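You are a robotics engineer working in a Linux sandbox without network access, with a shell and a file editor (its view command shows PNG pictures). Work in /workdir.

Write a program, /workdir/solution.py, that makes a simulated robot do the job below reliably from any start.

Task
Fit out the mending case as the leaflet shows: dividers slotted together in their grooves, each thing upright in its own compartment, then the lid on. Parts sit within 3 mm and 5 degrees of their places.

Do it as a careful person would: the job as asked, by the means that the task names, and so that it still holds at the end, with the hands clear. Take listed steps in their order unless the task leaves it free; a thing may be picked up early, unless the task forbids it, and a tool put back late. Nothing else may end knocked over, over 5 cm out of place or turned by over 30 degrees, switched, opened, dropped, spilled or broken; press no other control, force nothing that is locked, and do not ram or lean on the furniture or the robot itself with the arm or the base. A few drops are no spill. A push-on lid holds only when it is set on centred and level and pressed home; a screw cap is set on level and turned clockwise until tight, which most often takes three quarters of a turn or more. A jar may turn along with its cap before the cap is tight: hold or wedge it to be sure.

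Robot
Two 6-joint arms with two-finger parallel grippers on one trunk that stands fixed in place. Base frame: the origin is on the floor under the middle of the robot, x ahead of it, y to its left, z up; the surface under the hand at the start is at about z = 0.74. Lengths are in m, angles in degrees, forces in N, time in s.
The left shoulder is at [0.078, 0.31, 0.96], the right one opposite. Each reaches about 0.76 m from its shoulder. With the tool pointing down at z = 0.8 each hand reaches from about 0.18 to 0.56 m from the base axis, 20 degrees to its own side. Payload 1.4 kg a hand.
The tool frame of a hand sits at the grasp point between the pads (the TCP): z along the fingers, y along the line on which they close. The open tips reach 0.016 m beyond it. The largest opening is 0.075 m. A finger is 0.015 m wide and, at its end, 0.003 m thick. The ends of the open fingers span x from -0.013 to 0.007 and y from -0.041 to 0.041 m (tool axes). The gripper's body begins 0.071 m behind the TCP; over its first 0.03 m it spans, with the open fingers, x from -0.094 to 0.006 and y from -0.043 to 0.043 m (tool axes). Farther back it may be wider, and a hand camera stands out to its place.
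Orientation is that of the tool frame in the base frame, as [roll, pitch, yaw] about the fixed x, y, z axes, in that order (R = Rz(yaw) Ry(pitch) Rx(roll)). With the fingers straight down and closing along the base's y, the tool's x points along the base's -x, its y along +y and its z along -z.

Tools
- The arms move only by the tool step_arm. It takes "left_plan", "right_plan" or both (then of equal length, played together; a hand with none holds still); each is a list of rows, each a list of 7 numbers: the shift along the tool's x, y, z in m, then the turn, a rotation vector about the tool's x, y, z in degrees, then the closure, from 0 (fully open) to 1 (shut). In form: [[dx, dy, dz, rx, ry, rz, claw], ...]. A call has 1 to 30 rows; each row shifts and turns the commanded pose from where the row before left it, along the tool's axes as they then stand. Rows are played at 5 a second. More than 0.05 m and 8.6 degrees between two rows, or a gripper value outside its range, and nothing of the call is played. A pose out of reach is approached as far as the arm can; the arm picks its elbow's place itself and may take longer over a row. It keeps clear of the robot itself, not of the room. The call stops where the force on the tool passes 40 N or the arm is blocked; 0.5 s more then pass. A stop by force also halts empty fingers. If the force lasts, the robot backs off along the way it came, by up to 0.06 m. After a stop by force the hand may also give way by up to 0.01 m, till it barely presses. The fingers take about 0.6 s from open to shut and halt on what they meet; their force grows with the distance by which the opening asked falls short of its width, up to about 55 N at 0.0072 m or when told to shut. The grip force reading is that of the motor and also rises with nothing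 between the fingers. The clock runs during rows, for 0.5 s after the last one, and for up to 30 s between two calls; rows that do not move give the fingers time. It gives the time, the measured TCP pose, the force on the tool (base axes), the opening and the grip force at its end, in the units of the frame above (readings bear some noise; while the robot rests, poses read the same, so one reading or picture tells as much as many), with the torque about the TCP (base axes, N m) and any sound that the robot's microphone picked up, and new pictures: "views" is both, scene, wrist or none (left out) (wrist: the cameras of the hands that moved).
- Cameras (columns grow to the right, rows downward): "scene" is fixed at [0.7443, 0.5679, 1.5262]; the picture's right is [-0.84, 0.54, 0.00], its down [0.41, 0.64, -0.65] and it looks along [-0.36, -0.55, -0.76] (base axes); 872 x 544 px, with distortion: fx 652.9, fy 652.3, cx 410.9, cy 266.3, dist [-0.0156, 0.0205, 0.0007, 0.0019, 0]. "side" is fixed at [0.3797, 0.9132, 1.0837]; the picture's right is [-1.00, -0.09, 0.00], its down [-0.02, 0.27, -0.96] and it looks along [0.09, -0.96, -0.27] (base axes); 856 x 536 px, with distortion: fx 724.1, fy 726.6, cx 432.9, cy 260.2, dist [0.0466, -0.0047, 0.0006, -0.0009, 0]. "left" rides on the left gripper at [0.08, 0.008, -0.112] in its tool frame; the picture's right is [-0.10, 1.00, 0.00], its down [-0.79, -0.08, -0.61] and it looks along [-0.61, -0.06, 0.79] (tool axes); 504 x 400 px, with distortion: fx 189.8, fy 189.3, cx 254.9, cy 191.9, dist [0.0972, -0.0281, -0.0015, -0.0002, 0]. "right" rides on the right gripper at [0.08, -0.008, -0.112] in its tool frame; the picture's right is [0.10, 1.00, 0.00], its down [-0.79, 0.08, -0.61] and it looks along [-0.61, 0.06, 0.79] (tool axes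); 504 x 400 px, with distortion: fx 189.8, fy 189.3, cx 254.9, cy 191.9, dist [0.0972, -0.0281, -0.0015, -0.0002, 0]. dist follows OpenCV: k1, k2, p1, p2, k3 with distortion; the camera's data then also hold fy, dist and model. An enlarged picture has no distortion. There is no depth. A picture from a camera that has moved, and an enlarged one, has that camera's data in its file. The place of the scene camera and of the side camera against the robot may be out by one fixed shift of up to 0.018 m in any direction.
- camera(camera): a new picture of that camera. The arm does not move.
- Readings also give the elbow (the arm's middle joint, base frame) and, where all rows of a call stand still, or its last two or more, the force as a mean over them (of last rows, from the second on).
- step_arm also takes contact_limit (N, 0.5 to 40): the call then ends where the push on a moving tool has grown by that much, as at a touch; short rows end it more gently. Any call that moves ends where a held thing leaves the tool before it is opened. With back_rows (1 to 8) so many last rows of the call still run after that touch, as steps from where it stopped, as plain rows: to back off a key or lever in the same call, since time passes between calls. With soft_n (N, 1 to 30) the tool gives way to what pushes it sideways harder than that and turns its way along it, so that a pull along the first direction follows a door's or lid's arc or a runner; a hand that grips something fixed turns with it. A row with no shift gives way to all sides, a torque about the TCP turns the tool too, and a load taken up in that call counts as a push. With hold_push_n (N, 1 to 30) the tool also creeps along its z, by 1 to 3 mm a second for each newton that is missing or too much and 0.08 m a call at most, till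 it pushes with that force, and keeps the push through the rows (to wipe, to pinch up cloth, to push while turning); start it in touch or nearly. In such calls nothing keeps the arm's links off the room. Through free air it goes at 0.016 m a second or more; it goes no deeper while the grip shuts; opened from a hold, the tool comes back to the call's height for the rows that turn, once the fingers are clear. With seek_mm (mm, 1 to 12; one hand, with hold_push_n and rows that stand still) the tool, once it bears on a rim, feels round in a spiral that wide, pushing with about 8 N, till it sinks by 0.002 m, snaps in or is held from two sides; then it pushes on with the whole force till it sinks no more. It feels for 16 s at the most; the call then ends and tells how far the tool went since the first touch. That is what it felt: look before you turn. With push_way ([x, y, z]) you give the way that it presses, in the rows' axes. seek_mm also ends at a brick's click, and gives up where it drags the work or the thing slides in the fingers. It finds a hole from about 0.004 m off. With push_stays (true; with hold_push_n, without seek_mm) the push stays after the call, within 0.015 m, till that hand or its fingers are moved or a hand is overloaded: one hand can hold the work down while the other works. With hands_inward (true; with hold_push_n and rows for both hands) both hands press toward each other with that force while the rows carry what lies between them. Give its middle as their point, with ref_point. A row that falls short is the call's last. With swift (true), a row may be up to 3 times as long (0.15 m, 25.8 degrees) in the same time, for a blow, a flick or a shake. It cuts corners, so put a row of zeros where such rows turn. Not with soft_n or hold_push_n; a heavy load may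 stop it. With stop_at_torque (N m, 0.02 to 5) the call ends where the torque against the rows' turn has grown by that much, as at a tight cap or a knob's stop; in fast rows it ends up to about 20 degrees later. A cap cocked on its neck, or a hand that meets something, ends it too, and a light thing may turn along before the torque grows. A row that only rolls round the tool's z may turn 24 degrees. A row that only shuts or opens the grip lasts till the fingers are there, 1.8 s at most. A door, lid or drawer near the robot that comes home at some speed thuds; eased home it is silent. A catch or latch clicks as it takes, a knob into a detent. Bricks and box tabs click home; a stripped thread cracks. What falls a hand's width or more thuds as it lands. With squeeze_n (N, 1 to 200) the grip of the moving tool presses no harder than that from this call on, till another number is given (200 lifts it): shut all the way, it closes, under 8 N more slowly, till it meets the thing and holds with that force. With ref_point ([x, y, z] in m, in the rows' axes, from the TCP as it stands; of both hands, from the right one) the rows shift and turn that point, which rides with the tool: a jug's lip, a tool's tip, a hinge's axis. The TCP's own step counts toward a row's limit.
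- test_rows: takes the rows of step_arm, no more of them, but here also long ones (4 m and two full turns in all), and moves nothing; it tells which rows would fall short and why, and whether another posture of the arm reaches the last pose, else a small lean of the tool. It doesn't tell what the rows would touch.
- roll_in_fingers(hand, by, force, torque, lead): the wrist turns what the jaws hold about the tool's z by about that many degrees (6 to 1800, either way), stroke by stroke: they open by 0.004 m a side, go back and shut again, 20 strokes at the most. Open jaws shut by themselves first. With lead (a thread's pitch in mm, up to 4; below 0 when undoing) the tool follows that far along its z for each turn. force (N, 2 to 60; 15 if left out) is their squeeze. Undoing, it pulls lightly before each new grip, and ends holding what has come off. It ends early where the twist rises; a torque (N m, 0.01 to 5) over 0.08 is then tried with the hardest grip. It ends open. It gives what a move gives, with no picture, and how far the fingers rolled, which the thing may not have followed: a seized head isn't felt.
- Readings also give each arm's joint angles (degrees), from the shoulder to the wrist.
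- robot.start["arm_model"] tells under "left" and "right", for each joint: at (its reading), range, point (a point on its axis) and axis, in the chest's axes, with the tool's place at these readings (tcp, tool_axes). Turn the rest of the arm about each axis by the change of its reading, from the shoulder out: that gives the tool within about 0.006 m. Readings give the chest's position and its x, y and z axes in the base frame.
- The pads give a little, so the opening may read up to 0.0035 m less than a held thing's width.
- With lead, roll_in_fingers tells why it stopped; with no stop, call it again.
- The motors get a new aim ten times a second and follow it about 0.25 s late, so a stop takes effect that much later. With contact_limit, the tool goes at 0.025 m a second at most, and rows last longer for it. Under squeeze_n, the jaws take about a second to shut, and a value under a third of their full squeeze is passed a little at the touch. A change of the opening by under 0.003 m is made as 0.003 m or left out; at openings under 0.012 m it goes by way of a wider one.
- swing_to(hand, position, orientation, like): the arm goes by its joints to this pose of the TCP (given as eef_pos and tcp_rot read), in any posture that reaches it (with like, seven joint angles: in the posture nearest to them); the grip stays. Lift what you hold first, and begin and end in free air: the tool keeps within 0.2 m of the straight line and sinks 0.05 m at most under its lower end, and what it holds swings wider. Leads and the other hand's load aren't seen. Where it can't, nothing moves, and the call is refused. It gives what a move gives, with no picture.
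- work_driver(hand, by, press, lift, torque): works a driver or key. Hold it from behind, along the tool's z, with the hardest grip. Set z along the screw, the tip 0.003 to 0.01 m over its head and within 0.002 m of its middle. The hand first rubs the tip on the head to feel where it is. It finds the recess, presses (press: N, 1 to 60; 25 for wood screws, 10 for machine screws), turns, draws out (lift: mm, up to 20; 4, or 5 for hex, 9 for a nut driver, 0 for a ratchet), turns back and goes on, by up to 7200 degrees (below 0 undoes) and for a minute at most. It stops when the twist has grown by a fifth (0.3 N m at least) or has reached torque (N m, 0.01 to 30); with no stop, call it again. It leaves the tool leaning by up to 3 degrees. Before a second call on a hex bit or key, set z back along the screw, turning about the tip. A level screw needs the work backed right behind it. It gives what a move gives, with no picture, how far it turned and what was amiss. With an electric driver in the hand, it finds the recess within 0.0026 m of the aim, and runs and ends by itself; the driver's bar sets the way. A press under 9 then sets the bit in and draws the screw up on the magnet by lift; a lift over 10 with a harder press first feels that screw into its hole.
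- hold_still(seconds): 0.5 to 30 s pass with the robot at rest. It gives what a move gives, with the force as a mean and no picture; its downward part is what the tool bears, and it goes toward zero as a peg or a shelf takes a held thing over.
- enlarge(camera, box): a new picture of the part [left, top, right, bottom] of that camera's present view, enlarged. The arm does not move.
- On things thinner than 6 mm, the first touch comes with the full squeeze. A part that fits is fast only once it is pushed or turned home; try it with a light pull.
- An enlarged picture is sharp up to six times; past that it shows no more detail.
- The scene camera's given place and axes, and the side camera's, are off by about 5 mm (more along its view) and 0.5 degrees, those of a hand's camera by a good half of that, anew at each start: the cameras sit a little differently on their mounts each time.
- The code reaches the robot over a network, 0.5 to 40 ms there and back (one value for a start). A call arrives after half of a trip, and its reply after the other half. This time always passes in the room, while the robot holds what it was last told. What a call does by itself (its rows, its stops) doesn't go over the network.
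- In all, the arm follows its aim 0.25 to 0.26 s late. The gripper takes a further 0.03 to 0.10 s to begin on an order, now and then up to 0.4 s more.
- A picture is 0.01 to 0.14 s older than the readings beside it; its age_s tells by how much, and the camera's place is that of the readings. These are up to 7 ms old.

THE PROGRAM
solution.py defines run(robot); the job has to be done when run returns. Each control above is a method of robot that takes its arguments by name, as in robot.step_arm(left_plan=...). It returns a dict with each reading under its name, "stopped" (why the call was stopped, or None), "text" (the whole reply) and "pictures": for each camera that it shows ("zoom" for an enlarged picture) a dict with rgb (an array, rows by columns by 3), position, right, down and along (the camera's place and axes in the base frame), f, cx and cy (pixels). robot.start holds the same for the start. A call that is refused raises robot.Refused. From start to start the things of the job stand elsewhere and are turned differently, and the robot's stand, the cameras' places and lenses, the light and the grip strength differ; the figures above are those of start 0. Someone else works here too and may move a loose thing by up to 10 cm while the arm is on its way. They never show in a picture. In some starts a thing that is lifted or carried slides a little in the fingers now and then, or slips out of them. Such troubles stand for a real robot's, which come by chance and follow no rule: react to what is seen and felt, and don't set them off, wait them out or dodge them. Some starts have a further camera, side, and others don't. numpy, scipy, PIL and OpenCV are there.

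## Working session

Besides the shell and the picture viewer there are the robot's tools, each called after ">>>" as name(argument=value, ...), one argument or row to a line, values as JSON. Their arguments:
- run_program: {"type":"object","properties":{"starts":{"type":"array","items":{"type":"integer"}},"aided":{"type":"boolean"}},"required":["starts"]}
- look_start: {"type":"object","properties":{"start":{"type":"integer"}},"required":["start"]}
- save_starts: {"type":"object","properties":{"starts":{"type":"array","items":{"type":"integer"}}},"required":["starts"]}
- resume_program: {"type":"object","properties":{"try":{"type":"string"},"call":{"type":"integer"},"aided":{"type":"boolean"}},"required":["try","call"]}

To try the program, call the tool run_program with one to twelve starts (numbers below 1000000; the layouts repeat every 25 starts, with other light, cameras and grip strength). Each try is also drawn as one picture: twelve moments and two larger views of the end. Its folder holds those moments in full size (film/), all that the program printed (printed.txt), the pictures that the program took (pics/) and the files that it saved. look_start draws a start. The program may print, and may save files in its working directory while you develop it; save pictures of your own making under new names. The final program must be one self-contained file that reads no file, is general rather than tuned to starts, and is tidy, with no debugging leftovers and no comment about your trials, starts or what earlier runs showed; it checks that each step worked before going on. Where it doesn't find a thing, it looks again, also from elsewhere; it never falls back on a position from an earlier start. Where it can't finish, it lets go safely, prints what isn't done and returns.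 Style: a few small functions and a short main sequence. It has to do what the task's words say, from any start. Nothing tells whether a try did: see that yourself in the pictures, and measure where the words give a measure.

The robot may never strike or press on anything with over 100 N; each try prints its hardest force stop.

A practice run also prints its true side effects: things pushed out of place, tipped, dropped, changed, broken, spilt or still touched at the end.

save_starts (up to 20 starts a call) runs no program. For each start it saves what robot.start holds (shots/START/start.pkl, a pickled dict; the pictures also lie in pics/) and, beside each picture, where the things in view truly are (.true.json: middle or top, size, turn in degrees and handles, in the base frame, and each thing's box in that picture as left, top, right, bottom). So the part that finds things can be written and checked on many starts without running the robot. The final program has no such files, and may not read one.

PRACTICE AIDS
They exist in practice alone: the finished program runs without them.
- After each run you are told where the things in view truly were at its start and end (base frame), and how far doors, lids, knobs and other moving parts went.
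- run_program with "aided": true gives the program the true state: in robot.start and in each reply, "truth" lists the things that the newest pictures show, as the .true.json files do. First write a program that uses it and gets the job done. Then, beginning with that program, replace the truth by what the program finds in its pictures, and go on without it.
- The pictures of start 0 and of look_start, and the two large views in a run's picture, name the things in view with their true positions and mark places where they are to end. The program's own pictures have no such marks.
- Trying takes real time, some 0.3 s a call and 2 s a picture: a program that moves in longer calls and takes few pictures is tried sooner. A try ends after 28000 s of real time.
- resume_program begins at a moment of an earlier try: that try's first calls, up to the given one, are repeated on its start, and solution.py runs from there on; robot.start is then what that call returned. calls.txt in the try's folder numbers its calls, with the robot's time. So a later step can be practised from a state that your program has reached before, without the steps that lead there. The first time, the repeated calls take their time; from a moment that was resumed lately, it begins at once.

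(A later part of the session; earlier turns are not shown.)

```bash
cd /workdir; cat src/a_base.py src/b_shapes.py src/c_vision.py
```

```text
"""Fits out the mending case: dividers, twelve things, the thimble and the lid."""
import functools
import itertools

import cv2
import numpy as np
from scipy.optimize import least_squares
from scipy.spatial import ConvexHull
from scipy.spatial.transform import Rotation

MM = 0.001
DEG = np.pi / 180
TABLE = 0.74


class Trouble(Exception):
    """A step that did not work."""


# ---------------------------------------------------------------- poses (4 x 4 matrices)

def pose(place=(0, 0, 0), turn=(0, 0, 0)):
    matrix = np.eye(4)
    matrix[:3, :3] = cv2.Rodrigues(np.array(turn, float))[0]
    matrix[:3, 3] = place
    return matrix


def standing(x, y, yaw=0.0, z=TABLE):
    return pose((x, y, z), (0, 0, yaw))


def inverse(matrix):
    return np.linalg.inv(matrix)


def apply(matrix, points):
    return np.asarray(points, float) @ matrix[:3, :3].T + matrix[:3, 3]


def turn_of(matrix):
    return Rotation.from_matrix(matrix[:3, :3]).as_rotvec()


def yaw_of(matrix):
    return np.arctan2(matrix[1, 0], matrix[0, 0])


def wrap(angle, period=2 * np.pi):
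    return (angle + period / 2) % period - period / 2


def norm(vectors):
    return np.linalg.norm(vectors, axis=-1)


def distance(one, other):
    """How far two poses are apart; a degree counts as a millimetre."""
    gap = inverse(one) @ other
    return np.hypot(norm(gap[:3, 3]), norm(turn_of(gap)) * MM / DEG)


# ---------------------------------------------------------------- shapes (given in mm)

class Solid:
    """A convex piece of one paint."""

    def __init__(self, corners, paint):
        self.paint = paint
        self.corners = np.array(corners, float) * MM
        hull = ConvexHull(self.corners)
        self.planes = np.unique(hull.equations.round(6), axis=0)
        self.middle = self.corners.mean(0)
        self.radius = norm(self.corners - self.middle).max()
        self.top = self.corners[:, 2].max()
        edges = [(np.delete(hull.simplices[i], k), hull.equations[[i, j]])
                 for i, near in enumerate(hull.neighbors) for k, j in enumerate(near)
                 if j > i and hull.equations[i, :3] @ hull.equations[j, :3] < 0.9999]
        self.edges = np.array([self.corners[ends] for ends, _ in edges])
        self.sides = np.array([sides for _, sides in edges])

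    def moved(self, at):
        return Solid(apply(at, self.corners) / MM, self.paint)

    def entry(self, eye, rays):
        """How far each ray runs till it enters the piece (inf where it misses)."""
        far = np.full(len(rays), np.inf)
        near = norm(np.cross(rays, self.middle - eye)) < self.radius
        slope = rays[near] @ self.planes[:, :3].T
        cut = -(self.planes[:, :3] @ eye + self.planes[:, 3]) / np.where(slope == 0, 1e-12, slope)
        enter = np.where(slope < 0, cut, 0).max(1)
        leave = np.where(slope >= 0, cut, np.inf).min(1)
        far[near] = np.where(enter < leave, enter, np.inf)
        return far

    def rim(self, eye, spacing):
        """Points along the outline as seen from the eye, and the outline's direction there."""
        facing = self.sides @ np.append(eye, 1) > 0
        start, end = self.edges[facing[:, 0] != facing[:, 1]].transpose(1, 0, 2)
        run = np.append(0, np.cumsum(norm(end - start)))
        at = np.arange(spacing / 2, run[-1], spacing)
        edge = np.searchsorted(run, at) - 1
        way = (end - start)[edge] / np.diff(run)[edge, None]
        return start[edge] + way * (at - run[edge])[:, None], way


def block(xs, ys, zs, paint):
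    return Solid(list(itertools.product(xs, ys, zs)), paint)


def turned(profile, paint):
    """A piece of revolution from (radius, height) pairs."""
    angles = np.arange(28) * 2 * np.pi / 28
    return Solid([(r * np.cos(a), r * np.sin(a), z) for r, z in profile for a in angles], paint)


def frame(half_x, half_y, profile, paint):
    """Four mitred bars round a rectangle, from (outward offset, height) pairs."""
    bars = []
    for sign in (1, -1):
        for ends in ([(sign, 1), (sign, -1)], [(1, sign), (-1, sign)]):
            bars.append(Solid([(i * (half_x + d), j * (half_y + d), z)
                               for i, j in ends for d, z in profile], paint))
    return bars


class Body:
    """A rigid thing: its pieces and its pose."""

    def __init__(self, name, solids, at=None):
        self.name, self.solids, self.at = name, solids, at

    def placed(self, at):
        return Body(self.name, self.solids, at)


def tube(radius, height, paint):
    """A tube whose cap stands a little proud."""
    return [turned([(radius - 0.5, 0), (radius, height - 11), (radius, height - 1), (radius - 1, height)], paint)]


def ball_of_wool(paint):
    return [turned([(12.4, 0), (13.6, 2), (14.5, 11), (14.5, 31), (13.6, 39), (11, 42)], paint),
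            turned([(5, 42), (5, 42.1)], "core")]


def divider(half, notches=()):
    """A divider with its origin in the middle of its lower edge, cut where it is notched from above."""
    cuts = [-half, *(x + side for x in notches for side in (-2.4, 2.4)), half]
    tall = [block(ends, (-2, 2), (0, 22), "ply") for ends in zip(cuts[::2], cuts[1::2])]
    return tall + [block((x - 2.4, x + 2.4), (-2, 2), (0, 11), "ply") for x in notches]


@functools.lru_cache(None)
def gripper(width):
    """The hand in the tool's frame at an opening in mm: the fingers from their tips back, then the rest."""
    cuts = [(16, -5, 2.56, 0), (-11, -28.9, 7.4, 0.8), (-48, -67.4, 22.9, 4.6), (-53, -94, 24, 5), (-66, -94, 24, 5)]
    fingers = [Solid([(x, side * (width / 2 + y), z) for z, back, thick, inner in pair
                      for x, y in ((6.5, inner / 4), (6.5, thick), (back, inner + 2), (back, inner))], "hand")
               for pair in zip(cuts, cuts[1:]) for side in (1, -1)]
    return fingers + [block((-94, 8), (-46, 46), (-98, -62), "hand"), block((-76, -14), (-30, 30), (-200, -98), "hand")]


FLOOR, RIM, LEDGE = 6 * MM, 28 * MM, 11.4 * MM
CASE = (frame(94, 64, [(0, 0), (0, 28), (6.6, 28), (8, 26.4), (8, 0)], "case")
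        + frame(94, 64, [(8, 0), (8, 11.4), (13.7, 11.4), (13.7, 0)], "case")
        + [block((-94, 94), (-64, 64), (0, 6), "felt")])
LID = [block((-107.7, 107.7), (-77.7, 77.7), (0, 48.6), "case"), block((-30, 30), (-7, 7), (48.6, 70.6), "case")]
RACK = [block((-40, 40), (-81, 81), (0, 11), "rack")]
LONG, SHORT = divider(96.5, (-48, 0, 48)), divider(66.5)

# The things in the leaflet's order: back row, middle row, front row, each from left to right.
THINGS = {
    "grey wool": ball_of_wool("grey"),
    "brown wool": ball_of_wool("brown"),
    "blue wool": ball_of_wool("blue"),
    "black wool": ball_of_wool("black"),
    "red button tube": tube(13.5, 42.3, "red"),
    "white button tube": tube(13.5, 42.3, "white"),
    "green button tube": tube(13.5, 42.3, "green"),
    "needle case": tube(13.5, 46, "purple"),
    "pin pot": tube(15, 37, "orange"),
    "wax": [turned([(15, 0), (15, 31.5), (11, 35)], "yellow")],
    "chalk": tube(14, 40, "pink"),
    "stand": [turned([(15, 0), (15, 23), (14, 24)], "wood"), turned([(5.75, 24), (5.75, 36), (3.6, 39)], "wood")],
    "thimble": [turned([(9.8, 0), (8, 17.5), (6, 21)], "gold")],
}


# ---------------------------------------------------------------- pictures

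# Each paint from shade to light, as red, green and blue in percent of the table's.
PAINTS = {
    "table": [(45, 45, 45), (120, 120, 120)],
    "hand": [(3, 3, 3), (40, 40, 40)],
    "case": [(9, 5, 2), (49, 32, 24), (100, 78, 68)],
    "felt": [(8, 14, 10), (34, 46, 38), (56, 68, 60)],
    "rack": [(12, 12, 12), (60, 59, 59)],
    "ply": [(30, 22, 12), (64, 52, 35), (132, 122, 102)],
    "grey": [(16, 16, 15), (80, 78, 78)],
    "brown": [(10, 6, 4), (34, 21, 14), (72, 50, 36)],
    "blue": [(4, 7, 18), (16, 24, 57), (42, 56, 100)],
    "black": [(3, 3, 3), (34, 32, 31)],
    "core": [(70, 61, 52), (120, 108, 93)],
    "red": [(24, 6, 5), (58, 15, 15), (110, 40, 41)],
    "white": [(45, 43, 39), (75, 72, 67), (130, 126, 121)],
    "green": [(8, 16, 10), (20, 39, 23), (52, 88, 61)],
    "purple": [(14, 9, 19), (34, 22, 45), (96, 70, 116)],
    "orange": [(40, 17, 9), (78, 38, 18), (132, 78, 45)],
    "yellow": [(40, 30, 10), (81, 64, 19), (130, 110, 52)],
    "pink": [(50, 27, 33), (72, 41, 50), (132, 94, 107)],
    "wood": [(42, 30, 19), (60, 46, 30), (124, 106, 86)],
    "gold": [(40, 28, 8), (72, 55, 16), (110, 89, 37), (128, 122, 84)],
}
TOPS = {"white": [(113, 110, 106), (140, 136, 130)], "table": [(75, 75, 75), (110, 110, 110)],
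        "gold": PAINTS["gold"][1:]}


class View:
    """A hand camera's picture, with the arm's read joint angles, the hand's shape and the table's colour."""

    def __init__(self, picture, joints=None, hand=None, white=None):
        self.rgb = picture["rgb"].astype(np.float32)
        self.size = np.array(self.rgb.shape[1::-1])
        self.focal = np.array([picture["f"], picture.get("fy", picture["f"])])
        self.centre = np.array([picture["cx"], picture["cy"]])
        self.lens = np.array(picture.get("dist", np.zeros(5)), float)
        self.at, self.joints, self.white = given_pose(picture), joints, white
        self.hand = Body("hand", hand) if hand else None

    def tones(self):
        """The picture in percent of the colour that the table has round each pixel."""
        small = cv2.resize(self.rgb, None, fx=0.25, fy=0.25, interpolation=cv2.INTER_AREA) / self.white
        light = small.mean(2, keepdims=True)
        plain = (np.ptp(small, axis=2, keepdims=True) < 0.1 * light) & (light > 0.5)
        level = np.ones_like(light)
        for spread, band in ((8, 0.6), (4, 0.2), (4, 0.1)):
            weight = plain * np.exp(-((light / level - 1) / band) ** 2)
            sums = cv2.GaussianBlur(np.dstack([small * weight, weight]), (0, 0), spread)
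            local = (sums[..., :3] + 0.02) / (sums[..., 3:] + 0.02)
            level = local.mean(2, keepdims=True)
        return (100 * self.rgb / cv2.resize(local * self.white, tuple(self.size))).astype(np.float32)

    def pixels(self, points):
        """Where points of the room lie in the picture (far outside it, if they are out of sight)."""
        local = apply(inverse(self.at), points)
        x, y = np.moveaxis(local[..., :2] / np.maximum(local[..., 2:], 1e-4), -1, 0)
        k1, k2, p1, p2, k3 = self.lens
        r2 = np.minimum(x * x + y * y, 3.0)
        gain = 1 + r2 * (k1 + r2 * (k2 + r2 * k3))
        bent = np.stack([x * gain + 2 * p1 * x * y + p2 * (r2 + 2 * x * x),
                         y * gain + 2 * p2 * x * y + p1 * (r2 + 2 * y * y)], -1)
        return bent * self.focal + self.centre

    def rays(self, pixels):
        flat = (np.reshape(pixels, (-1, 1, 2)) - self.centre) / self.focal
        flat = cv2.undistortPoints(flat, np.eye(3), self.lens).reshape(-1, 2)
        rays = np.column_stack([flat, np.ones(len(flat))]) @ self.at[:3, :3].T
        return rays / norm(rays)[:, None]

    def shows(self, pixels, margin=2):
        return np.all((pixels > margin) & (pixels < self.size - 1 - margin), axis=-1)

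    def colours(self, pixels):
        return sample(self.tones, pixels)

    def uncovered(self, bodies):
        """A picture that is 1 where neither the hand nor one of the bodies should show."""
        mask = np.ones(self.rgb.shape[:2], np.uint8)
        for body in [self.hand, *bodies]:
            for solid in body.solids:
                ends = apply(body.at, solid.edges)
                points = np.concatenate([ends[:, 0], ends[:, 1], ends.mean(1)])
                points = points[apply(inverse(self.at), points)[:, 2] > 0.01]
                if len(points) > 2:
                    cv2.fillConvexPoly(mask, cv2.convexHull(self.pixels(points).round().astype(np.int32)), 0)
        return cv2.erode(mask, np.ones((5, 5))).astype(np.float32)


def table_colour(views):
    """The table's colour in one camera: that of the many plain, light pixels that look down on it."""
    spots = np.mgrid[0.35:0.65:0.01, -0.3:0.4:0.01, TABLE:1].reshape(3, -1).T
    colours = []
    for view in views:
        pixels = view.pixels(spots)
        colours.append(sample(view.rgb, pixels[:, None])[view.shows(pixels), 0])
    colours = np.concatenate(colours)
    light = colours.mean(1)
    plain = (np.ptp(colours, axis=1) < 0.25 * light) & (light >= np.percentile(light, 50))
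    clean = plain & (colours.max(1) < 250)
    tint = np.median(colours[clean if clean.sum() > 50 else plain], axis=0)
    return tint * np.median(light[plain]) / tint.mean()


def given_pose(picture):
    matrix = pose(picture["position"])
    axes = np.column_stack([picture["right"], picture["down"], picture["along"]])
    matrix[:3, :3] = Rotation.from_matrix(axes).as_matrix()
    return matrix


def sample(image, pixels):
    grid = np.asarray(pixels, np.float32).reshape(len(pixels), -1, 2)
    values = cv2.remap(image, grid, None, cv2.INTER_LINEAR, borderMode=cv2.BORDER_REPLICATE)
    return values.reshape(pixels.shape[:-1] + image.shape[2:])


def likeness(colours, paint, lit=False):
    """1 for a colour that the paint can have (lit: on a top face), falling towards 0 for others."""
    shades = np.array(PAINTS[paint], np.float32)
    if lit:
        shades = np.array(TOPS.get(paint, shades[-2:]), np.float32)
    gap = np.inf
    for dark, step in zip(shades, np.diff(shades, axis=0)):
        share = np.clip((colours - dark) @ step / (step @ step), 0, 1)
        gap = np.minimum(gap, ((colours - dark - share[..., None] * step) ** 2).sum(-1))
    return 1 / (1 + gap / (5 + 0.02 * colours.sum(-1)) ** 2) ** 3


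def cast(view, pixels, bodies):
    """The solid that each pixel should show (None for the table)."""
    rays = view.rays(pixels)
    nearest, hit = np.full(len(rays), np.inf), np.full(len(rays), None)
    for body in bodies:
        eye, local = apply(inverse(body.at), view.at[:3, 3]), rays @ body.at[:3, :3]
        for solid in body.solids:
            far = solid.entry(eye, local)
            hit[far < nearest] = solid
            nearest = np.minimum(nearest, far)
    return hit


def outline(view, body, others, step=7):
    """Visible points of a body's outline: place, pixel, outward normal, paint inside and outside."""
    eye = apply(inverse(body.at), view.at[:3, 3])
    parts = []
    for solid in body.solids:
        spacing = step * norm(solid.middle - eye) / view.focal[0]
        points, ways = solid.rim(eye, min(spacing, solid.radius / 5))
        parts.append((points, ways, np.tile(solid.middle, (len(points), 1)), np.full(len(points), solid)))
    points, ways, middles, owners = map(np.concatenate, zip(*parts))
    pixels = view.pixels(apply(body.at, points))
    normals = (view.pixels(apply(body.at, points + 1e-4 * ways)) - pixels)[:, ::-1] * (1, -1)
    inward = view.pixels(apply(body.at, points + 0.02 * (middles - points))) - pixels
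    normals *= (-np.sign((normals * inward).sum(1)) / (norm(normals) + 1e-12))[:, None]
    keep = np.flatnonzero(view.shows(pixels, 4))
    if len(keep) == 0:
        return None
    probes = pixels[keep] + normals[keep] * np.reshape([-0.2, -2, 0.2, 2], (4, 1, 1))
    hits = cast(view, probes, [body, *others, *([view.hand] if view.hand and body.name != 'hand' else [])]).reshape(4, -1)
    paints = np.array([[solid.paint if solid else "table" for solid in row] for row in hits])
    clean = ((hits[0] == owners[keep]) & (paints[0] == paints[1]) & (paints[2] == paints[3])
             & (paints[0] != paints[2]))
    keep = keep[clean]
    return (points[keep], pixels[keep], normals[keep], paints[0, clean], paints[2, clean]) if len(keep) else None


def find_edges(view, pixels, normals, inner, outer, reach):
    """How far along each normal the inner paint gives way to the outer one, and how clearly."""
    steps = np.arange(-reach - 4, reach + 4.1, 0.5)
    line = pixels[:, None] + normals[:, None] * steps[:, None]
    across = (normals[:, ::-1] * (1, -1))[:, None]
    colours = np.mean([view.colours(line + k * across) for k in (-1.5, 0, 1.5)], axis=0)
    is_in, is_out = np.zeros((2, *colours.shape[:2]))
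    for like, paints in ((is_in, inner), (is_out, outer)):
        for paint in set(paints):
            like[paints == paint] = likeness(colours[paints == paint], paint)
    total = is_in + is_out + 0.03
    mid = np.arange(8, len(steps) - 8)
    before, after = mid[:, None] - np.arange(2, 7), mid[:, None] + np.arange(2, 7)
    score = (is_in / total)[:, before].mean(2) * (is_out / total)[:, after].mean(2)
    jump = norm(colours[:, mid + 2] - colours[:, mid - 2])
    merit = score * np.sqrt(jump) * (1 - 0.3 * (steps[mid] / reach) ** 2) * view.shows(line[:, mid], 3)
    best = mid[merit.argmax(1)]
    rows = np.arange(len(pixels))
    around = colours[rows[:, None], best[:, None] + np.arange(-5, 6)]
    change = around[:, -1] - around[:, 0]
    share = np.einsum("nkc,nc->nk", around - around[:, :1], change) / ((change ** 2).sum(1)[:, None] + 1e-6)
    rise = np.maximum(np.diff(share, axis=1), 0) ** 2 + 1e-9
    offsets = steps[best] + (rise * np.arange(-2.25, 2.3, 0.5)).sum(1) / rise.sum(1)
    return offsets, score[rows, best - 8] * np.minimum(norm(change) / 7, 1)


def nudged(at, pivot, change):
    """A pose shifted by change[:3] and turned by change[3:] about a pivot, all in its own axes."""
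    return at @ pose(pivot + change[:3], change[3:]) @ pose(-pivot)


def fit(views, body, others, slack, reaches=(12, 6, 3), pivot=(0, 0, 0)):
    """Settles a body on its edges in the views.

    slack says how far its pose may be out along and about its own axes (mm and degrees),
    reaches how far edges are sought (mm). Gives the body and the share of its outline found.
    """
    pivot = np.array(pivot, float)
    slack = np.array(slack, float) * np.repeat([MM, DEG], 3)
    start, change, found = body.at, np.zeros(6), 0.0
    for reach in reaches:
        marks = [m for m in (edge_marks(view, body, others, reach * MM) for view in views) if m]
        if not marks:
            return body, 0.0
        weight = np.concatenate([m[4] for m in marks])
        scale = np.concatenate([np.full(len(m[4]), max(m[5] / 4, 0.6)) for m in marks])

        def misses(change):
            at = nudged(start, pivot, change * slack)
            return np.concatenate([((view.pixels(apply(at, points)) - seen) * normals).sum(1)
                                   for view, points, seen, normals, _, _ in marks]) / scale

        for width in (4, 2, 1, 1, 1, 1):
            miss = misses(change)
            slope = np.column_stack([misses(change + 1e-3 * axis) - miss for axis in np.eye(6)]) / 1e-3
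            trust = 0.5 * weight / (1 + (miss / width) ** 2) ** 2
            change = change - np.linalg.solve(slope.T @ (slope * trust[:, None]) + np.eye(6),
                                              slope.T @ (miss * trust) + change)
        body = body.placed(nudged(start, pivot, change * slack))
        found = np.mean((weight > 0.2) & (np.abs(misses(change)) < 2))
    return body, found


def edge_marks(view, body, others, reach):
    """A body's outline points paired with the edges found near them."""
    seen = outline(view, body, others)
    if seen is None:
        return None
    points, pixels, normals, inner, outer = seen
    reach = max(2.0, round(reach * view.focal[0] / np.median(norm(apply(body.at, points) - view.at[:3, 3]))))
    offsets, clearness = find_edges(view, pixels, normals, inner, outer, reach)
    return view, points, pixels + normals * offsets[:, None], normals, clearness * (clearness > 0.1), reach


CELL = 3 * MM
GRID = np.moveaxis(np.mgrid[0.15:0.85:CELL, -0.55:0.65:CELL], 0, -1)


def chart(views, masks, paint, height):
    """From above, on GRID: how much each spot at a height over the table looks like a lit paint."""
    points = np.dstack([GRID, np.full(GRID.shape[:2], TABLE + height)])
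    total, weights = np.zeros((2, *GRID.shape[:2]))
    for view, mask in zip(views, masks):
        pixels = view.pixels(points)
        weight = sample(mask, pixels) * view.shows(pixels) * (0.3 / norm(points - view.at[:3, 3])) ** 3
        seen = weight > 0
        if seen.any():
            total[seen] += weight[seen] * likeness(view.colours(pixels)[seen], paint, lit=True)
        weights += weight
    return total / (weights + 0.1)


def stencils(solids, yaw):
    """For each paint and height among the solids' tops: +1 spread over these tops, -1 round them."""
    half = int(max(norm(solid.corners[:, :2]).max() for solid in solids) / CELL) + 6
    tops = {}
    for solid in solids:
        face = solid.corners[solid.corners[:, 2] > solid.top - 4 * MM]
        corners = apply(standing(0, 0, yaw), face)[:, 1::-1] / CELL + half
        fine = tops.setdefault((solid.paint, round(solid.top, 4)), np.zeros((8 * half + 4,) * 2, np.uint8))
        cv2.fillConvexPoly(fine, cv2.convexHull((4 * corners + 1.5).round().astype(np.int32)), 255)
    tops = {key: cv2.resize(fine, None, fx=0.25, fy=0.25, interpolation=cv2.INTER_AREA) / 255 for key, fine in tops.items()}
    area = sum(np.sqrt(top.sum()) for top in tops.values())
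    result = {}
    for (paint, height), top in tops.items():
        same = np.max([other for key, other in tops.items() if key[0] == paint], axis=0)
        ring = cv2.dilate(same, np.ones((11, 11))) - cv2.dilate(same, np.ones((3, 3)))
        result[paint, height] = (top / top.sum() - 0.8 * ring / ring.sum()) * np.sqrt(top.sum()) / area
    return result


def sightings(views, solids, others, count):
    """The places on the table that look most like the solids from above, each with its score."""
    masks = [view.uncovered(others) for view in views]
    charts = {key: chart(views, masks, *key) for key in stencils(solids, 0)}
    yaws = np.arange(-90, 90, 5) * DEG if max(solid.radius for solid in solids) > 50 * MM else [0.0]
    scores = np.array([sum(cv2.filter2D(charts[key], -1, stencil, borderType=cv2.BORDER_CONSTANT)
                           for key, stencil in stencils(solids, yaw).items()) for yaw in yaws])
    found = []
    for _ in range(count):
        turn, *cell = np.unravel_index(scores.argmax(), scores.shape)
        found.append((standing(*GRID[tuple(cell)], yaws[turn]), scores.max()))
        scores[:, norm(GRID - GRID[tuple(cell)]) < 25 * MM] = -1
    return found
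```

```bash
cd /workdir; cat src/d_arm.py src/e_room.py; cat dev/lib.py dev/wrap.py dev/col3.py
```

```text
# ---------------------------------------------------------------- arms

UPPER_ARM, FOREARM, WRIST, BEND = 0.264, 0.2522, 0.0742, 13.77 * DEG
TOOL = np.array([0.0442, 0, 0.166])
FULL_WIDTH = 0.075
STICTION = np.array([0.1, 0.3, 0.25, 0.1, 0.12, 0.1]) * DEG


def pointing(place, heading, tilt):
    """A hand pose: the fingers close level and lean from straight down towards the heading."""
    return pose(place, (0, 0, heading)) @ pose(turn=(0, np.pi - tilt, 0))


def forward(base, joints):
    """The tool's pose for the angles of base, shoulder, elbow, wrist pitch, wrist swing and roll."""
    turn, shoulder, elbow, pitch, swing, roll = joints
    return (pose(base, (0, 0, turn)) @ pose((0.02, 0, 0), (0, shoulder, 0))
            @ pose((0, 0, UPPER_ARM), (0, elbow - BEND, 0)) @ pose((0, 0, FOREARM), (0, pitch + BEND, 0))
            @ pose((0, 0, WRIST), (swing, 0, 0)) @ pose(turn=(0, 0, roll)) @ pose(TOOL))


def backward(base, at):
    """The joint angles for a pose of the tool, and the reach left over (m; below 0 if it is out of reach)."""
    wrist = apply(at, -TOOL) - base
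    turn = np.arctan2(wrist[1], wrist[0])
    axes = pose(turn=(0, 0, -turn))[:3, :3] @ at[:3, :3]
    lean = np.arctan2(axes[0, 2], axes[2, 2]) % (2 * np.pi)
    swing, roll = -np.arcsin(axes[1, 2]), np.arctan2(axes[1, 0], axes[1, 1])
    out, up = np.hypot(*wrist[:2]) - 0.02 - WRIST * np.sin(lean), wrist[2] - WRIST * np.cos(lean)
    span = np.hypot(out, up)
    fold = np.arccos(np.clip((span ** 2 - UPPER_ARM ** 2 - FOREARM ** 2) / (2 * UPPER_ARM * FOREARM), -1, 1))
    shoulder = np.arctan2(out, up) - np.arctan2(FOREARM * np.sin(fold), UPPER_ARM + FOREARM * np.cos(fold))
    joints = np.array([turn, shoulder, fold + BEND, lean - shoulder - fold - BEND, swing, roll])
    free = np.min(np.array([100, 112, 162, 86, 84, 112]) - np.abs(joints) / DEG) * 2 * MM
    return joints, min(UPPER_ARM + FOREARM - span, free, np.hypot(*wrist[:2]) - 0.08)


def arc(base, start, end, pace):
    """Poses from start to end round the arm's base, at most pace (m) and 7 degrees apart, easing out."""
    ends = []
    for at in (start, end):
        turn = bearing(base, at[:3, 3])
        ends.append((turn, inverse(pose(base, (0, 0, turn))) @ at))
    (first, near), (last, far) = ends
    twist, sweep = turn_of(inverse(near) @ far), last - first
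    length = np.hypot(norm(far[:3, 3] - near[:3, 3]), sweep * max(near[0, 3], far[0, 3]))
    count = int(max(1, np.ceil(length / pace), np.ceil((abs(sweep) + norm(twist)) / (7 * DEG))))
    shares = np.append(np.arange(1, count), count - np.array([0.4, 0.12, 0])) / count
    return [pose(base, (0, 0, first + share * sweep)) @ pose(share * (far[:3, 3] - near[:3, 3]))
            @ near @ pose(turn=share * twist) for share in shares]


def bearing(origin, place):
    return np.arctan2(place[1] - origin[1], place[0] - origin[0])


def raised(at, height):
    return pose((0, 0, height)) @ at


class Arm:
    """One arm with its hand and camera. Goals are true poses: the readings' errors are allowed for."""

    def __init__(self, robot, name):
        self.robot, self.name = robot, name
        self.side = 1 if name == "left" else -1
        self.base = np.array(robot.start["chest position"]) + (0.06, 0.3 * self.side, 0)
        self.rest = pointing((0.22, 0.45 * self.side, 0.93), 0.7 * self.side, 0)
        self.offsets = np.zeros(6)  # true joint angles less read ones
        self.lag = np.zeros(6)  # commanded joint angles less read ones, in free air
        self.way = np.zeros(6)  # the way that each joint was last driven
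        self.note(robot.start)
        self.aim, self.closure = self.read, 0.0
        self.mount = self.eye = inverse(self.read) @ given_pose(robot.start["pictures"][name])
        self.white = self.load = None

    def note(self, reply):
        turn = Rotation.from_euler("xyz", reply[f"{self.name}_tcp_rot"], degrees=True).as_rotvec()
        self.read = pose(reply[f"{self.name}_eef_pos"], turn)
        self.width = reply[f"{self.name}_gripper_width"]

    def joints(self, at):
        return backward(self.base, at)[0]

    @property
    def at(self):
        return forward(self.base, self.joints(self.read) + self.offsets)

    def spare(self, goal):
        """The reach left over at a goal."""
        joints, spare = backward(self.base, goal)
        return spare if spare < 0 else backward(self.base, forward(self.base, joints - self.offsets))[1]

    def drawn_in(self, goal):
        """The goal, brought nearer to the arm's base as far as is needed to reach it."""
        for _ in range(40):
            if self.spare(goal) > 3 * MM:
                break
            goal = pose((self.base - goal[:3, 3]) * (0.01, 0.01, 0)) @ goal
        return goal

    def play(self, aims, **options):
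        """Commands the aims one after the other; gives the reason if the robot stopped short."""
        for first in range(0, len(aims), 30):
            rows = []
            for aim in aims[first:first + 30]:
                step, self.aim = inverse(self.aim) @ aim, aim
                rows.append([*step[:3, 3].tolist(), *(turn_of(step) / DEG).tolist(), float(self.closure)])
            reply = self.robot.step_arm(**{f"{self.name}_plan": rows}, **options)
            self.note(reply)
            if reply["stopped"] or "out of reach" in reply["text"]:
                self.aim, self.lag, self.way = self.read, np.zeros(6), np.zeros(6)
                return reply["stopped"] or "out of reach"
        return None

    def move(self, *goals, pace=0.04, touching=False):
        """Goes through the goals, leading each joint by as much as its friction holds it back."""
        aims, before = [self.aim], self.joints(self.read)
        for goal in goals:
            want = self.joints(goal) - self.offsets
            way = np.where(np.abs(want - before) > 0.06 * DEG, np.sign(want - before), self.way)
            self.lag, self.way, before = self.lag + (way - self.way) * STICTION, way, want
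            aims += arc(self.base, aims[-1], forward(self.base, want + self.lag), pace)
        stopped = self.play(aims[1:])
        if stopped:
            raise Trouble(f"the {self.name} arm was stopped: {stopped}")
        if not touching:
            self.lag = np.clip(self.joints(self.aim) - self.joints(self.read), -2 * DEG, 2 * DEG)

    def settle(self, goal, within=0.6 * MM, tries=4):
        """Goes to a goal near by and corrects what it misses it by."""
        for _ in range(tries):
            if distance(self.at, goal) < within:
                break
            self.move(goal, pace=0.01)

    def grip(self, width, squeeze=200):
        self.closure = np.clip(1 - width / FULL_WIDTH, 0, 1)
        self.play([self.aim] * 2, squeeze_n=squeeze)

    def park(self):
        if distance(self.at, self.rest) > 0.05:
            self.move(self.drawn_in(raised(self.at, max(0.0, TABLE + 0.15 - self.at[2, 3]))), self.rest)
            angles = Rotation.from_matrix(self.rest[:3, :3]).as_euler("xyz", degrees=True)
            self.note(self.robot.swing_to(hand=self.name, position=self.rest[:3, 3].tolist(), orientation=angles.tolist()))
            self.aim, self.lag, self.way = self.rest, np.zeros(6), np.zeros(6)

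    def look(self):
        picture = self.robot.camera(camera=self.name)["pictures"][self.name]
        self.read = given_pose(picture) @ inverse(self.mount)
        view = View(picture, self.joints(self.read), gripper(round(self.width / MM)), self.white)
        return self.orient(view)

    def orient(self, view):
        """Gives a view of this arm's camera the pose that the calibration holds to be true."""
        view.hand.at = forward(self.base, view.joints + self.offsets)
        view.at = view.hand.at @ self.eye
        return view


# ---------------------------------------------------------------- what stands where

class Room:
    """The arms, and what is known to stand where."""

    def __init__(self, robot):
        self.left, self.right = self.arms = Arm(robot, "left"), Arm(robot, "right")
        self.loose = {}  # on the table, by name
        self.stowed = {}  # in the case, by name, with poses in the case's frame

    @property
    def case(self):
        return self.loose["case"]

    def bodies(self, *but):
        stowed = [body.placed(self.case.at @ body.at) for body in self.stowed.values()]
        return [body for body in [*self.loose.values(), *stowed] if body.name not in but]

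    def take(self, arm):
        """Gets the other arm out of this one's way."""
        for other in self.arms:
            if other is not arm:
                other.park()
        return arm


def viewpoint(arm, target, swerve, tilt, span):
    """A pose within reach that shows the target ahead of the fingers, as nearly as can be the one asked."""
    ways = itertools.product((1, 0.7, 0.4), np.arange(0, 40, 5), np.arange(0, 0.25, 0.03))
    for share, steeper, farther in sorted(ways, key=lambda way: way[1] / 5 + way[2] / 0.03 - way[0] * 8):
        at = pointing((0, 0, 0), bearing(arm.base, target) + share * swerve * DEG, (tilt + steeper) * DEG)
        sight = arm.eye[:3, 3] + (span + farther) * np.array([-0.26, 0, 0.97])
        at[:3, 3] = target - apply(at, sight)
        if arm.spare(at) > 0.01 and at[2, 3] > TABLE + 0.11:
            return at
    raise Trouble("there is no place to look from")


def sight_case(view, guess):
    """The case as one view of an uncalibrated arm shows it, or None."""
    for start in (guess, None):
        if start is None:
            start = sightings([view], CASE, [], 1)[0][0]
            if guess is not None:
                start = start @ pose(turn=(0, 0, np.pi * round(yaw_of(inverse(guess) @ start) / np.pi)))
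        case, found = fit([view], Body("case", CASE, start), [], (20, 20, 12, 4, 4, 5), (25, 15, 8, 4, 3, 2))
        if found > 0.6:
            return case
    return None


def adjust(room, shots):
    """Finds the joint offsets and the case's place that best explain where each camera saw the case."""
    start = room.case.at
    spread = np.concatenate([np.tile([0.7, 0.7, 0.7, 2.5, 2.5, 3], 2) * DEG, [0.1, 0.1, 1]])

    def misses(change):
        room.left.offsets, room.right.offsets, shift = np.split(change * spread, [6, 12])
        room.case.at = start @ standing(*shift, z=0)
        gaps = [inverse(room.case.at) @ arm.orient(view).at @ seen for arm, view, seen in shots]
        return np.concatenate([change, *(gap[:3, 3] / (1.2 * MM) for gap in gaps),
                               *(turn_of(gap) / (0.5, 0.5, 0.3) / DEG for gap in gaps)])

    misses(least_squares(misses, np.zeros(15)).x)


def find_eye(arm, views):
    """Finds where the camera sits on the hand, from the outline of the fingers."""
    for view in views:
        view.at = arm.eye
    fingers = Body("hand", gripper(round(arm.width / MM))[:4], np.eye(4))
    fingers, _ = fit(views, fingers, [], (3, 3, 3, 0.15, 0.15, 0.15), (8, 4, 2), pivot=arm.eye[:3, 3])
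    arm.eye = inverse(fingers.at) @ arm.eye
    for view in views:
        arm.orient(view)


def calibrate(room):
    """Each arm looks over its half of the table, then at the case from several sides. Gives all the views."""
    views, shots = [], []
    for arm in room.arms:
        room.take(arm)
        own = []
        for x, y, tilt in ((0.37, 0.36, 0), (0.52, 0.28, 20), (0.35, 0.1, 0), (0.46, 0.09, 18)):
            arm.move(arm.drawn_in(pointing((x, y * arm.side + 0.05, 0.95), 0, tilt * DEG)))
            own.append(arm.look())
        arm.white = table_colour(own)
        for view in own:
            view.white = arm.white
        find_eye(arm, own)
        if "case" not in room.loose:
            room.loose["case"] = Body("case", CASE, sightings(own[1:], CASE, [], 1)[0][0])
        count = len(shots)
        for swerve, tilt, span in ((0, 0, 0.24), (-45, 10, 0.25), (0, 35, 0.38), (45, 10, 0.25), (20, 25, 0.2)):
            arm.move(viewpoint(arm, room.case.at[:3, 3], swerve, tilt, span))
            own.append(arm.look())
            case = sight_case(own[-1], room.case.at)
            if case:
                shots.append((arm, own[-1], inverse(own[-1].at) @ case.at))
                adjust(room, shots)
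        if len(shots) < count + 3:
            raise Trouble("the case was not found")
        views += [(arm, view) for view in own]
    return [arm.orient(view) for arm, view in views]


def racked(rack):
    """The rack with its dividers in place, as one list of solids."""
    return rack + [solid.moved(pose((0, y * MM, FLOOR))) for y, shape in zip(range(-70, 71, 35), [SHORT, LONG] * 3)
                   for solid in shape]
import sys,glob,pickle,os
__name__=__name__
sys.path.insert(0,'/workdir/dev')
for _f in sorted(glob.glob('/workdir/src/[a-y]_*.py')): exec(compile(open(_f).read(),_f,'exec'),globals())
from common import start,truth,loadpic
from mont import mont
np.set_printoptions(precision=2,suppress=True,linewidth=220)
def draw(view,bodies,others=(),k=1,gain=None,reach=None):
    g=gain or 190/view.white.mean()
    im=np.clip(view.rgb[:,:,::-1]*g,0,255).astype(np.uint8).copy()
    if k!=1: im=cv2.resize(im,None,fx=k,fy=k,interpolation=cv2.INTER_CUBIC)
    P=lambda u:(int(((u[0]+.5)*k-.5)*16),int(((u[1]+.5)*k-.5)*16))
    for b in bodies:
        rest=[o for o in [*bodies,*others] if o is not b]
        o=outline(view,b,rest)
        if o is None: continue
        for u in o[1]: cv2.circle(im,P(u),14,(255,255,0),-1,cv2.LINE_AA,4)
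        if reach:
            m=edge_marks(view,b,rest,reach*MM)
            for u,w in zip(m[2],m[4]):
                if w>0.2: cv2.circle(im,P(u),12,(0,0,255),-1,cv2.LINE_AA,4)
    return im
# development wrappers: logging and replay
import pickle,time,numpy as np
class Log:
    def __init__(s,robot): s._r=robot; s.start=robot.start; s.Refused=robot.Refused; s.log=[]; s._add('start',{},robot.start); s.t0=time.time()
    def _add(s,name,kw,r):
        s.log.append((name,kw,dict(r)))
        if 'truth' in r and r['truth']: s.truth=r['truth']
    def __getattr__(s,name):
        def f(**kw):
            r=getattr(s._r,name)(**kw); s._add(name,kw,r); return r
        return f
    def save(s):
        import cv2
        out=[]
        for n,kw,r in s.log:
            r=dict(r);r['pictures']={c:{k:v for k,v in p.items() if k!='rgb'} for c,p in r.get('pictures',{}).items()};out.append((n,kw,r))
        pickle.dump(out,open('log.pkl','wb'))
def loadlog(d):
    import glob,cv2,os
    L=pickle.load(open(d+'/log.pkl','rb'));F={}
    for f in sorted(glob.glob(d+'/pics/*.png')): F.setdefault(os.path.basename(f)[:-4].split('_',1)[1],[]).append(f)
    for k in F: F[k].sort(key=lambda f:int(os.path.basename(f).split('_')[0]))
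    for n,kw,r in L:
        for c,p in r['pictures'].items(): p['file']=F[c].pop(0)
    return L
def filled(r):
    import cv2
    r=dict(r);r['pictures']={c:dict(p,rgb=cv2.imread(p['file'])[:,:,::-1].copy()) for c,p in r['pictures'].items()};return r
class End(BaseException): pass
class Replay:
    """Plays back a log; skips logged moves that the program does not make."""
    Refused=RuntimeError
    def __init__(s,d,stop=10**9): s.log=loadlog(d);s.start=filled(s.log[0][2]);s.i=0;s.stop=stop;s.truth=s.start.get('truth')
    def __getattr__(s,name):
        def f(**kw):
            if name not in('camera','enlarge') and s.i+1<len(s.log) and s.log[s.i+1][0] in('camera','enlarge'):
                return [r for n,k,r in s.log[:s.i+1] if 't' in r][-1]
            while True:
                s.i+=1
                if s.i>=min(len(s.log),s.stop): raise End()
                if name not in('camera','enlarge') or s.log[s.i][0]==name: break
            r=filled(s.log[s.i][2])
            if r.get('truth'): s.truth=r['truth']
            return r
        return f
from lib import *
from col2 import bodies
EXTRA={0:{'chalk':(.358,-.212),'stand':(.369,-.053),'thimble':(.375,-.131)},2:{'chalk':(.384,-.125),'stand':(.442,.018),'thimble':(.45,.327)},10:{'chalk':(.517,.081),'thimble':(.415,.266)},
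 12:{'chalk':(.394,-.2),'stand':(.351,.153)},19:{'chalk':(.503,-.128),'stand':(.48,-.025),'thimble':(.526,-.188)},21:{'chalk':(.382,-.121),'stand':(.358,.248)}}
def scene(s):
    views,C=pickle.load(open(f'/tmp/views{s}.pkl','rb'));B=bodies(truth(s));T=B[0].at
    fix=inverse(T@pose(turn=(0,0,np.pi*round(yaw_of(inverse(T)@C)/np.pi)))@inverse(C))
    B+=[Body(n,THINGS[n],standing(*p)) for n,p in EXTRA[s].items()]
    return views,[b.placed(fix@b.at) for b in B]
if __name__=='__main__':
  rows=[]
  for s in EXTRA:
    views,B=scene(s)
    for half in(views[:len(views)//2+1],views[len(views)//2+1:]):
      row=[]
      for n in THINGS:
        b=[b for b in B if b.name==n];tile=np.zeros((60,60,3),np.uint8)
        if b:
            P=b[0].at[:3,3]+(0,0,.025);c=[]
            for v in half:
                u=v.pixels(P[None])
                if v.shows(u,14)[0] and v.uncovered([])[int(u[0,1]),int(u[0,0])]: c.append((norm(P-v.at[:3,3]),v,u[0]))
            if c:
                d,v,u=min(c,key=lambda x:x[0]);k=int(0.03*190/d)
                tile=cv2.resize(cv2.getRectSubPix(np.clip(v.tones*1.7,0,255).astype(np.uint8),(2*k,2*k),tuple(u)),(60,60),interpolation=cv2.INTER_CUBIC)[:,:,::-1]
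        row.append(tile)
      rows.append(np.hstack(row))
  cv2.imwrite('view/m.png',cv2.resize(np.vstack(rows),None,fx=1.6,fy=1.6,interpolation=cv2.INTER_CUBIC))
```

>>> run_program(
  starts=[1,4,14,17],
  aided=true,
)

```text
start 1: the program ran to its end; ended at 153 s after 102 calls; force stops 0; side effects: none; picture: runs/011_start1/film.png
truly, at the start (base frame, m): mending case middle [0.486, 0.066, 0.754], turned -87.0 degrees; long divider middle [0.512, -0.113, 0.757], turned 171.0 degrees; long divider middle [0.502, -0.182, 0.757], turned 171.0 degrees; short divider middle [0.518, -0.078, 0.757], turned 171.0 degrees; short divider middle [0.507, -0.148, 0.757], turned 171.0 degrees; short divider middle [0.496, -0.217, 0.757], turned 171.0 degrees; grey darning wool middle [0.342, 0.28, 0.761], turned -1.0 degrees; brown darning wool middle [0.365, 0.041, 0.761], turned 176.0 degrees; blue darning wool middle [0.295, -0.158, 0.761], turned -43.0 degrees; black darning wool middle [0.365, -0.153, 0.761], turned 131.0 degrees; red button tube middle [0.279, 0.232, 0.762], turned -157.0 degrees; white button tube middle [0.304, 0.397, 0.762], turned 8.0 degrees; green button tube middle [0.352, -0.221, 0.762], turned 173.0 degrees; purple needle case middle [0.279, -0.283, 0.763], turned -145.0 degrees; orange pin pot middle [0.355, 0.185, 0.758], turned -41.0 degrees; yellow beeswax block middle [0.363, 0.101, 0.757], turned -125.0 degrees
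truly, at the end (base frame, m): mending case middle [0.486, 0.066, 0.754], turned -87.0 degrees; long divider middle [0.512, -0.113, 0.757], turned 171.0 degrees; long divider middle [0.502, -0.182, 0.757], turned 171.0 degrees; short divider middle [0.518, -0.078, 0.757], turned 171.0 degrees; short divider middle [0.507, -0.148, 0.757], turned 171.0 degrees; short divider middle [0.496, -0.217, 0.757], turned 171.0 degrees; grey darning wool middle [0.342, 0.28, 0.761], turned -1.0 degrees; brown darning wool middle [0.365, 0.041, 0.761], turned 176.0 degrees; blue darning wool middle [0.295, -0.158, 0.761], turned -43.0 degrees; black darning wool middle [0.365, -0.153, 0.761], turned 131.0 degrees; red button tube middle [0.279, 0.232, 0.762], turned -157.0 degrees; white button tube middle [0.304, 0.397, 0.762], turned 8.0 degrees; green button tube middle [0.352, -0.221, 0.762], turned 173.0 degrees; purple needle case middle [0.279, -0.283, 0.763], turned -145.0 degrees; orange pin pot middle [0.355, 0.185, 0.758], turned -41.0 degrees; yellow beeswax block middle [0.363, 0.101, 0.757], turned -125.0 degrees
cpu 2.9 [490.98  67.3 ] -87.24774975026462
[ 0.03 -0.04 -0.21 -0.65 -0.13  1.99] [ 4.37 -2.4  -1.8 ]
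[-1.08  0.19 -0.2  -0.25 -2.58 -4.32] [-0.29 -0.07 -3.89]

start 4: the program ran to its end; ended at 152 s after 102 calls; force stops 0; side effects: none; picture: runs/011_start4/film.png
truly, at the start (base frame, m): mending case middle [0.544, 0.174, 0.754], turned 170.0 degrees; long divider middle [0.568, -0.011, 0.757], turned -175.0 degrees; long divider middle [0.574, -0.08, 0.757], turned -175.0 degrees; short divider middle [0.565, 0.024, 0.757], turned -175.0 degrees; short divider middle [0.571, -0.046, 0.757], turned -175.0 degrees; short divider middle [0.577, -0.115, 0.757], turned -175.0 degrees; grey darning wool middle [0.437, -0.028, 0.761], turned -19.0 degrees; brown darning wool middle [0.339, 0.497, 0.761], turned 93.0 degrees; blue darning wool middle [0.635, -0.172, 0.761], turned -84.0 degrees; black darning wool middle [0.38, 0.128, 0.761], turned 171.0 degrees; red button tube middle [0.373, 0.213, 0.762], turned 124.0 degrees; white button tube middle [0.38, 0.447, 0.762], turned -16.0 degrees; green button tube middle [0.432, -0.115, 0.762], turned 158.0 degrees; purple needle case middle [0.304, 0.146, 0.763], turned 156.0 degrees; orange pin pot middle [0.383, 0.277, 0.758], turned 12.0 degrees; yellow beeswax block middle [0.374, 0.352, 0.757], turned 114.0 degrees
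truly, at the end (base frame, m): mending case middle [0.544, 0.174, 0.754], turned 170.0 degrees; long divider middle [0.568, -0.011, 0.757], turned -175.0 degrees; long divider middle [0.574, -0.08, 0.757], turned -175.0 degrees; short divider middle [0.565, 0.024, 0.757], turned -175.0 degrees; short divider middle [0.571, -0.046, 0.757], turned -175.0 degrees; short divider middle [0.577, -0.115, 0.757], turned -175.0 degrees; grey darning wool middle [0.437, -0.028, 0.761], turned -19.0 degrees; brown darning wool middle [0.339, 0.497, 0.761], turned 93.0 degrees; blue darning wool middle [0.635, -0.172, 0.761], turned -84.0 degrees; black darning wool middle [0.38, 0.128, 0.761], turned 171.0 degrees; red button tube middle [0.373, 0.213, 0.762], turned 124.0 degrees; white button tube middle [0.38, 0.447, 0.762], turned -16.0 degrees; green button tube middle [0.432, -0.115, 0.762], turned 158.0 degrees; purple needle case middle [0.304, 0.146, 0.763], turned 156.0 degrees; orange pin pot middle [0.383, 0.277, 0.758], turned 12.0 degrees; yellow beeswax block middle [0.374, 0.352, 0.757], turned 114.0 degrees
cpu 2.7 [543.3  178.96] -9.771676122654291
[ 0.16 -0.32  0.54  0.51 -1.98 -1.32] [-1.89 -0.8   3.07]
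[ 0.29  0.11 -0.23 -0.21 -0.05  2.07] [ 0.84  2.64 -7.71]

start 14: the program ran to its end; ended at 153 s after 102 calls; force stops 0; side effects: none; picture: runs/011_start14/film.png
truly, at the start (base frame, m): mending case middle [0.609, 0.179, 0.754], turned -100.0 degrees; long divider middle [0.644, -0.018, 0.757], turned -166.0 degrees; long divider middle [0.661, -0.086, 0.757], turned -166.0 degrees; short divider middle [0.635, 0.016, 0.757], turned -166.0 degrees; short divider middle [0.652, -0.052, 0.757], turned -166.0 degrees; short divider middle [0.67, -0.12, 0.757], turned -166.0 degrees; grey darning wool middle [0.43, 0.084, 0.761], turned -95.0 degrees; brown darning wool middle [0.369, 0.419, 0.761], turned -112.0 degrees; blue darning wool middle [0.382, 0.28, 0.761], turned 7.0 degrees; black darning wool middle [0.388, 0.137, 0.761], turned -30.0 degrees; red button tube middle [0.413, -0.023, 0.762], turned -127.0 degrees; white button tube middle [0.444, 0.157, 0.762], turned 84.0 degrees; green button tube middle [0.405, -0.13, 0.762], turned 21.0 degrees; purple needle case middle [0.374, 0.034, 0.763], turned -110.0 degrees; orange pin pot middle [0.464, 0.401, 0.758], turned 150.0 degrees; yellow beeswax block middle [0.444, 0.244, 0.757], turned 108.0 degrees
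truly, at the end (base frame, m): mending case middle [0.609, 0.179, 0.754], turned -100.0 degrees; long divider middle [0.644, -0.018, 0.757], turned -166.0 degrees; long divider middle [0.661, -0.086, 0.757], turned -166.0 degrees; short divider middle [0.635, 0.016, 0.757], turned -166.0 degrees; short divider middle [0.652, -0.052, 0.757], turned -166.0 degrees; short divider middle [0.67, -0.12, 0.757], turned -166.0 degrees; grey darning wool middle [0.478, 0.111, 0.761], turned -104.0 degrees; brown darning wool middle [0.369, 0.419, 0.761], turned -112.0 degrees; blue darning wool middle [0.382, 0.28, 0.761], turned 7.0 degrees; black darning wool middle [0.388, 0.137, 0.761], turned -30.0 degrees; red button tube middle [0.413, -0.023, 0.762], turned -127.0 degrees; white button tube middle [0.444, 0.157, 0.762], turned 84.0 degrees; green button tube middle [0.405, -0.13, 0.762], turned 21.0 degrees; purple needle case middle [0.374, 0.034, 0.763], turned -110.0 degrees; orange pin pot middle [0.464, 0.401, 0.758], turned 150.0 degrees; yellow beeswax block middle [0.444, 0.244, 0.757], turned 108.0 degrees
cpu 3.7 [602.09 169.55] 79.16970267347061
[-1.17 -0.34  0.45  1.1  -0.28  1.01] [-1.06  0.74  0.54]
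[-0.65  0.38 -0.12  4.41  2.31 -4.69] [ 6.88 -0.2  -0.77]

start 17: the program ran to its end; ended at 153 s after 102 calls; force stops 0; side effects: none; picture: runs/011_start17/film.png
truly, at the start (base frame, m): mending case middle [0.528, 0.029, 0.754], turned -89.0 degrees; long divider middle [0.535, -0.159, 0.757], turned 170.0 degrees; long divider middle [0.522, -0.228, 0.757], turned 170.0 degrees; short divider middle [0.541, -0.124, 0.757], turned 170.0 degrees; short divider middle [0.529, -0.193, 0.757], turned 170.0 degrees; short divider middle [0.516, -0.262, 0.757], turned 170.0 degrees; grey darning wool middle [0.354, 0.356, 0.761], turned 57.0 degrees; brown darning wool middle [0.408, 0.264, 0.761], turned 71.0 degrees; blue darning wool middle [0.401, -0.094, 0.761], turned -103.0 degrees; black darning wool middle [0.313, -0.02, 0.761], turned 165.0 degrees; red button tube middle [0.317, -0.247, 0.762], turned -111.0 degrees; white button tube middle [0.395, 0.183, 0.762], turned -165.0 degrees; green button tube middle [0.694, -0.293, 0.762], turned -28.0 degrees; purple needle case middle [0.366, -0.166, 0.763], turned 94.0 degrees; orange pin pot middle [0.399, 0.097, 0.758], turned 114.0 degrees; yellow beeswax block middle [0.304, 0.171, 0.757], turned 174.0 degrees
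truly, at the end (base frame, m): mending case middle [0.528, 0.029, 0.754], turned -89.0 degrees; long divider middle [0.535, -0.159, 0.757], turned 170.0 degrees; long divider middle [0.522, -0.228, 0.757], turned 170.0 degrees; short divider middle [0.541, -0.124, 0.757], turned 170.0 degrees; short divider middle [0.529, -0.193, 0.757], turned 170.0 degrees; short divider middle [0.516, -0.262, 0.757], turned 170.0 degrees; grey darning wool middle [0.354, 0.356, 0.761], turned 57.0 degrees; brown darning wool middle [0.408, 0.264, 0.761], turned 71.0 degrees; blue darning wool middle [0.401, -0.094, 0.761], turned -103.0 degrees; black darning wool middle [0.313, -0.02, 0.761], turned 165.0 degrees; red button tube middle [0.317, -0.247, 0.762], turned -111.0 degrees; white button tube middle [0.395, 0.183, 0.762], turned -165.0 degrees; green button tube middle [0.694, -0.293, 0.762], turned -28.0 degrees; purple needle case middle [0.366, -0.166, 0.763], turned 94.0 degrees; orange pin pot middle [0.399, 0.097, 0.758], turned 114.0 degrees; yellow beeswax block middle [0.304, 0.171, 0.757], turned 174.0 degrees
cpu 2.8 [534.16  11.34] 88.88498477218069
[-0.62 -0.08 -0.36 -2.29  2.59 -1.94] [-1.77 -0.41  2.11]
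[-3.05  0.49  0.2   2.75 -1.75 -5.61] [-0.8  -0.2   3.98]
```

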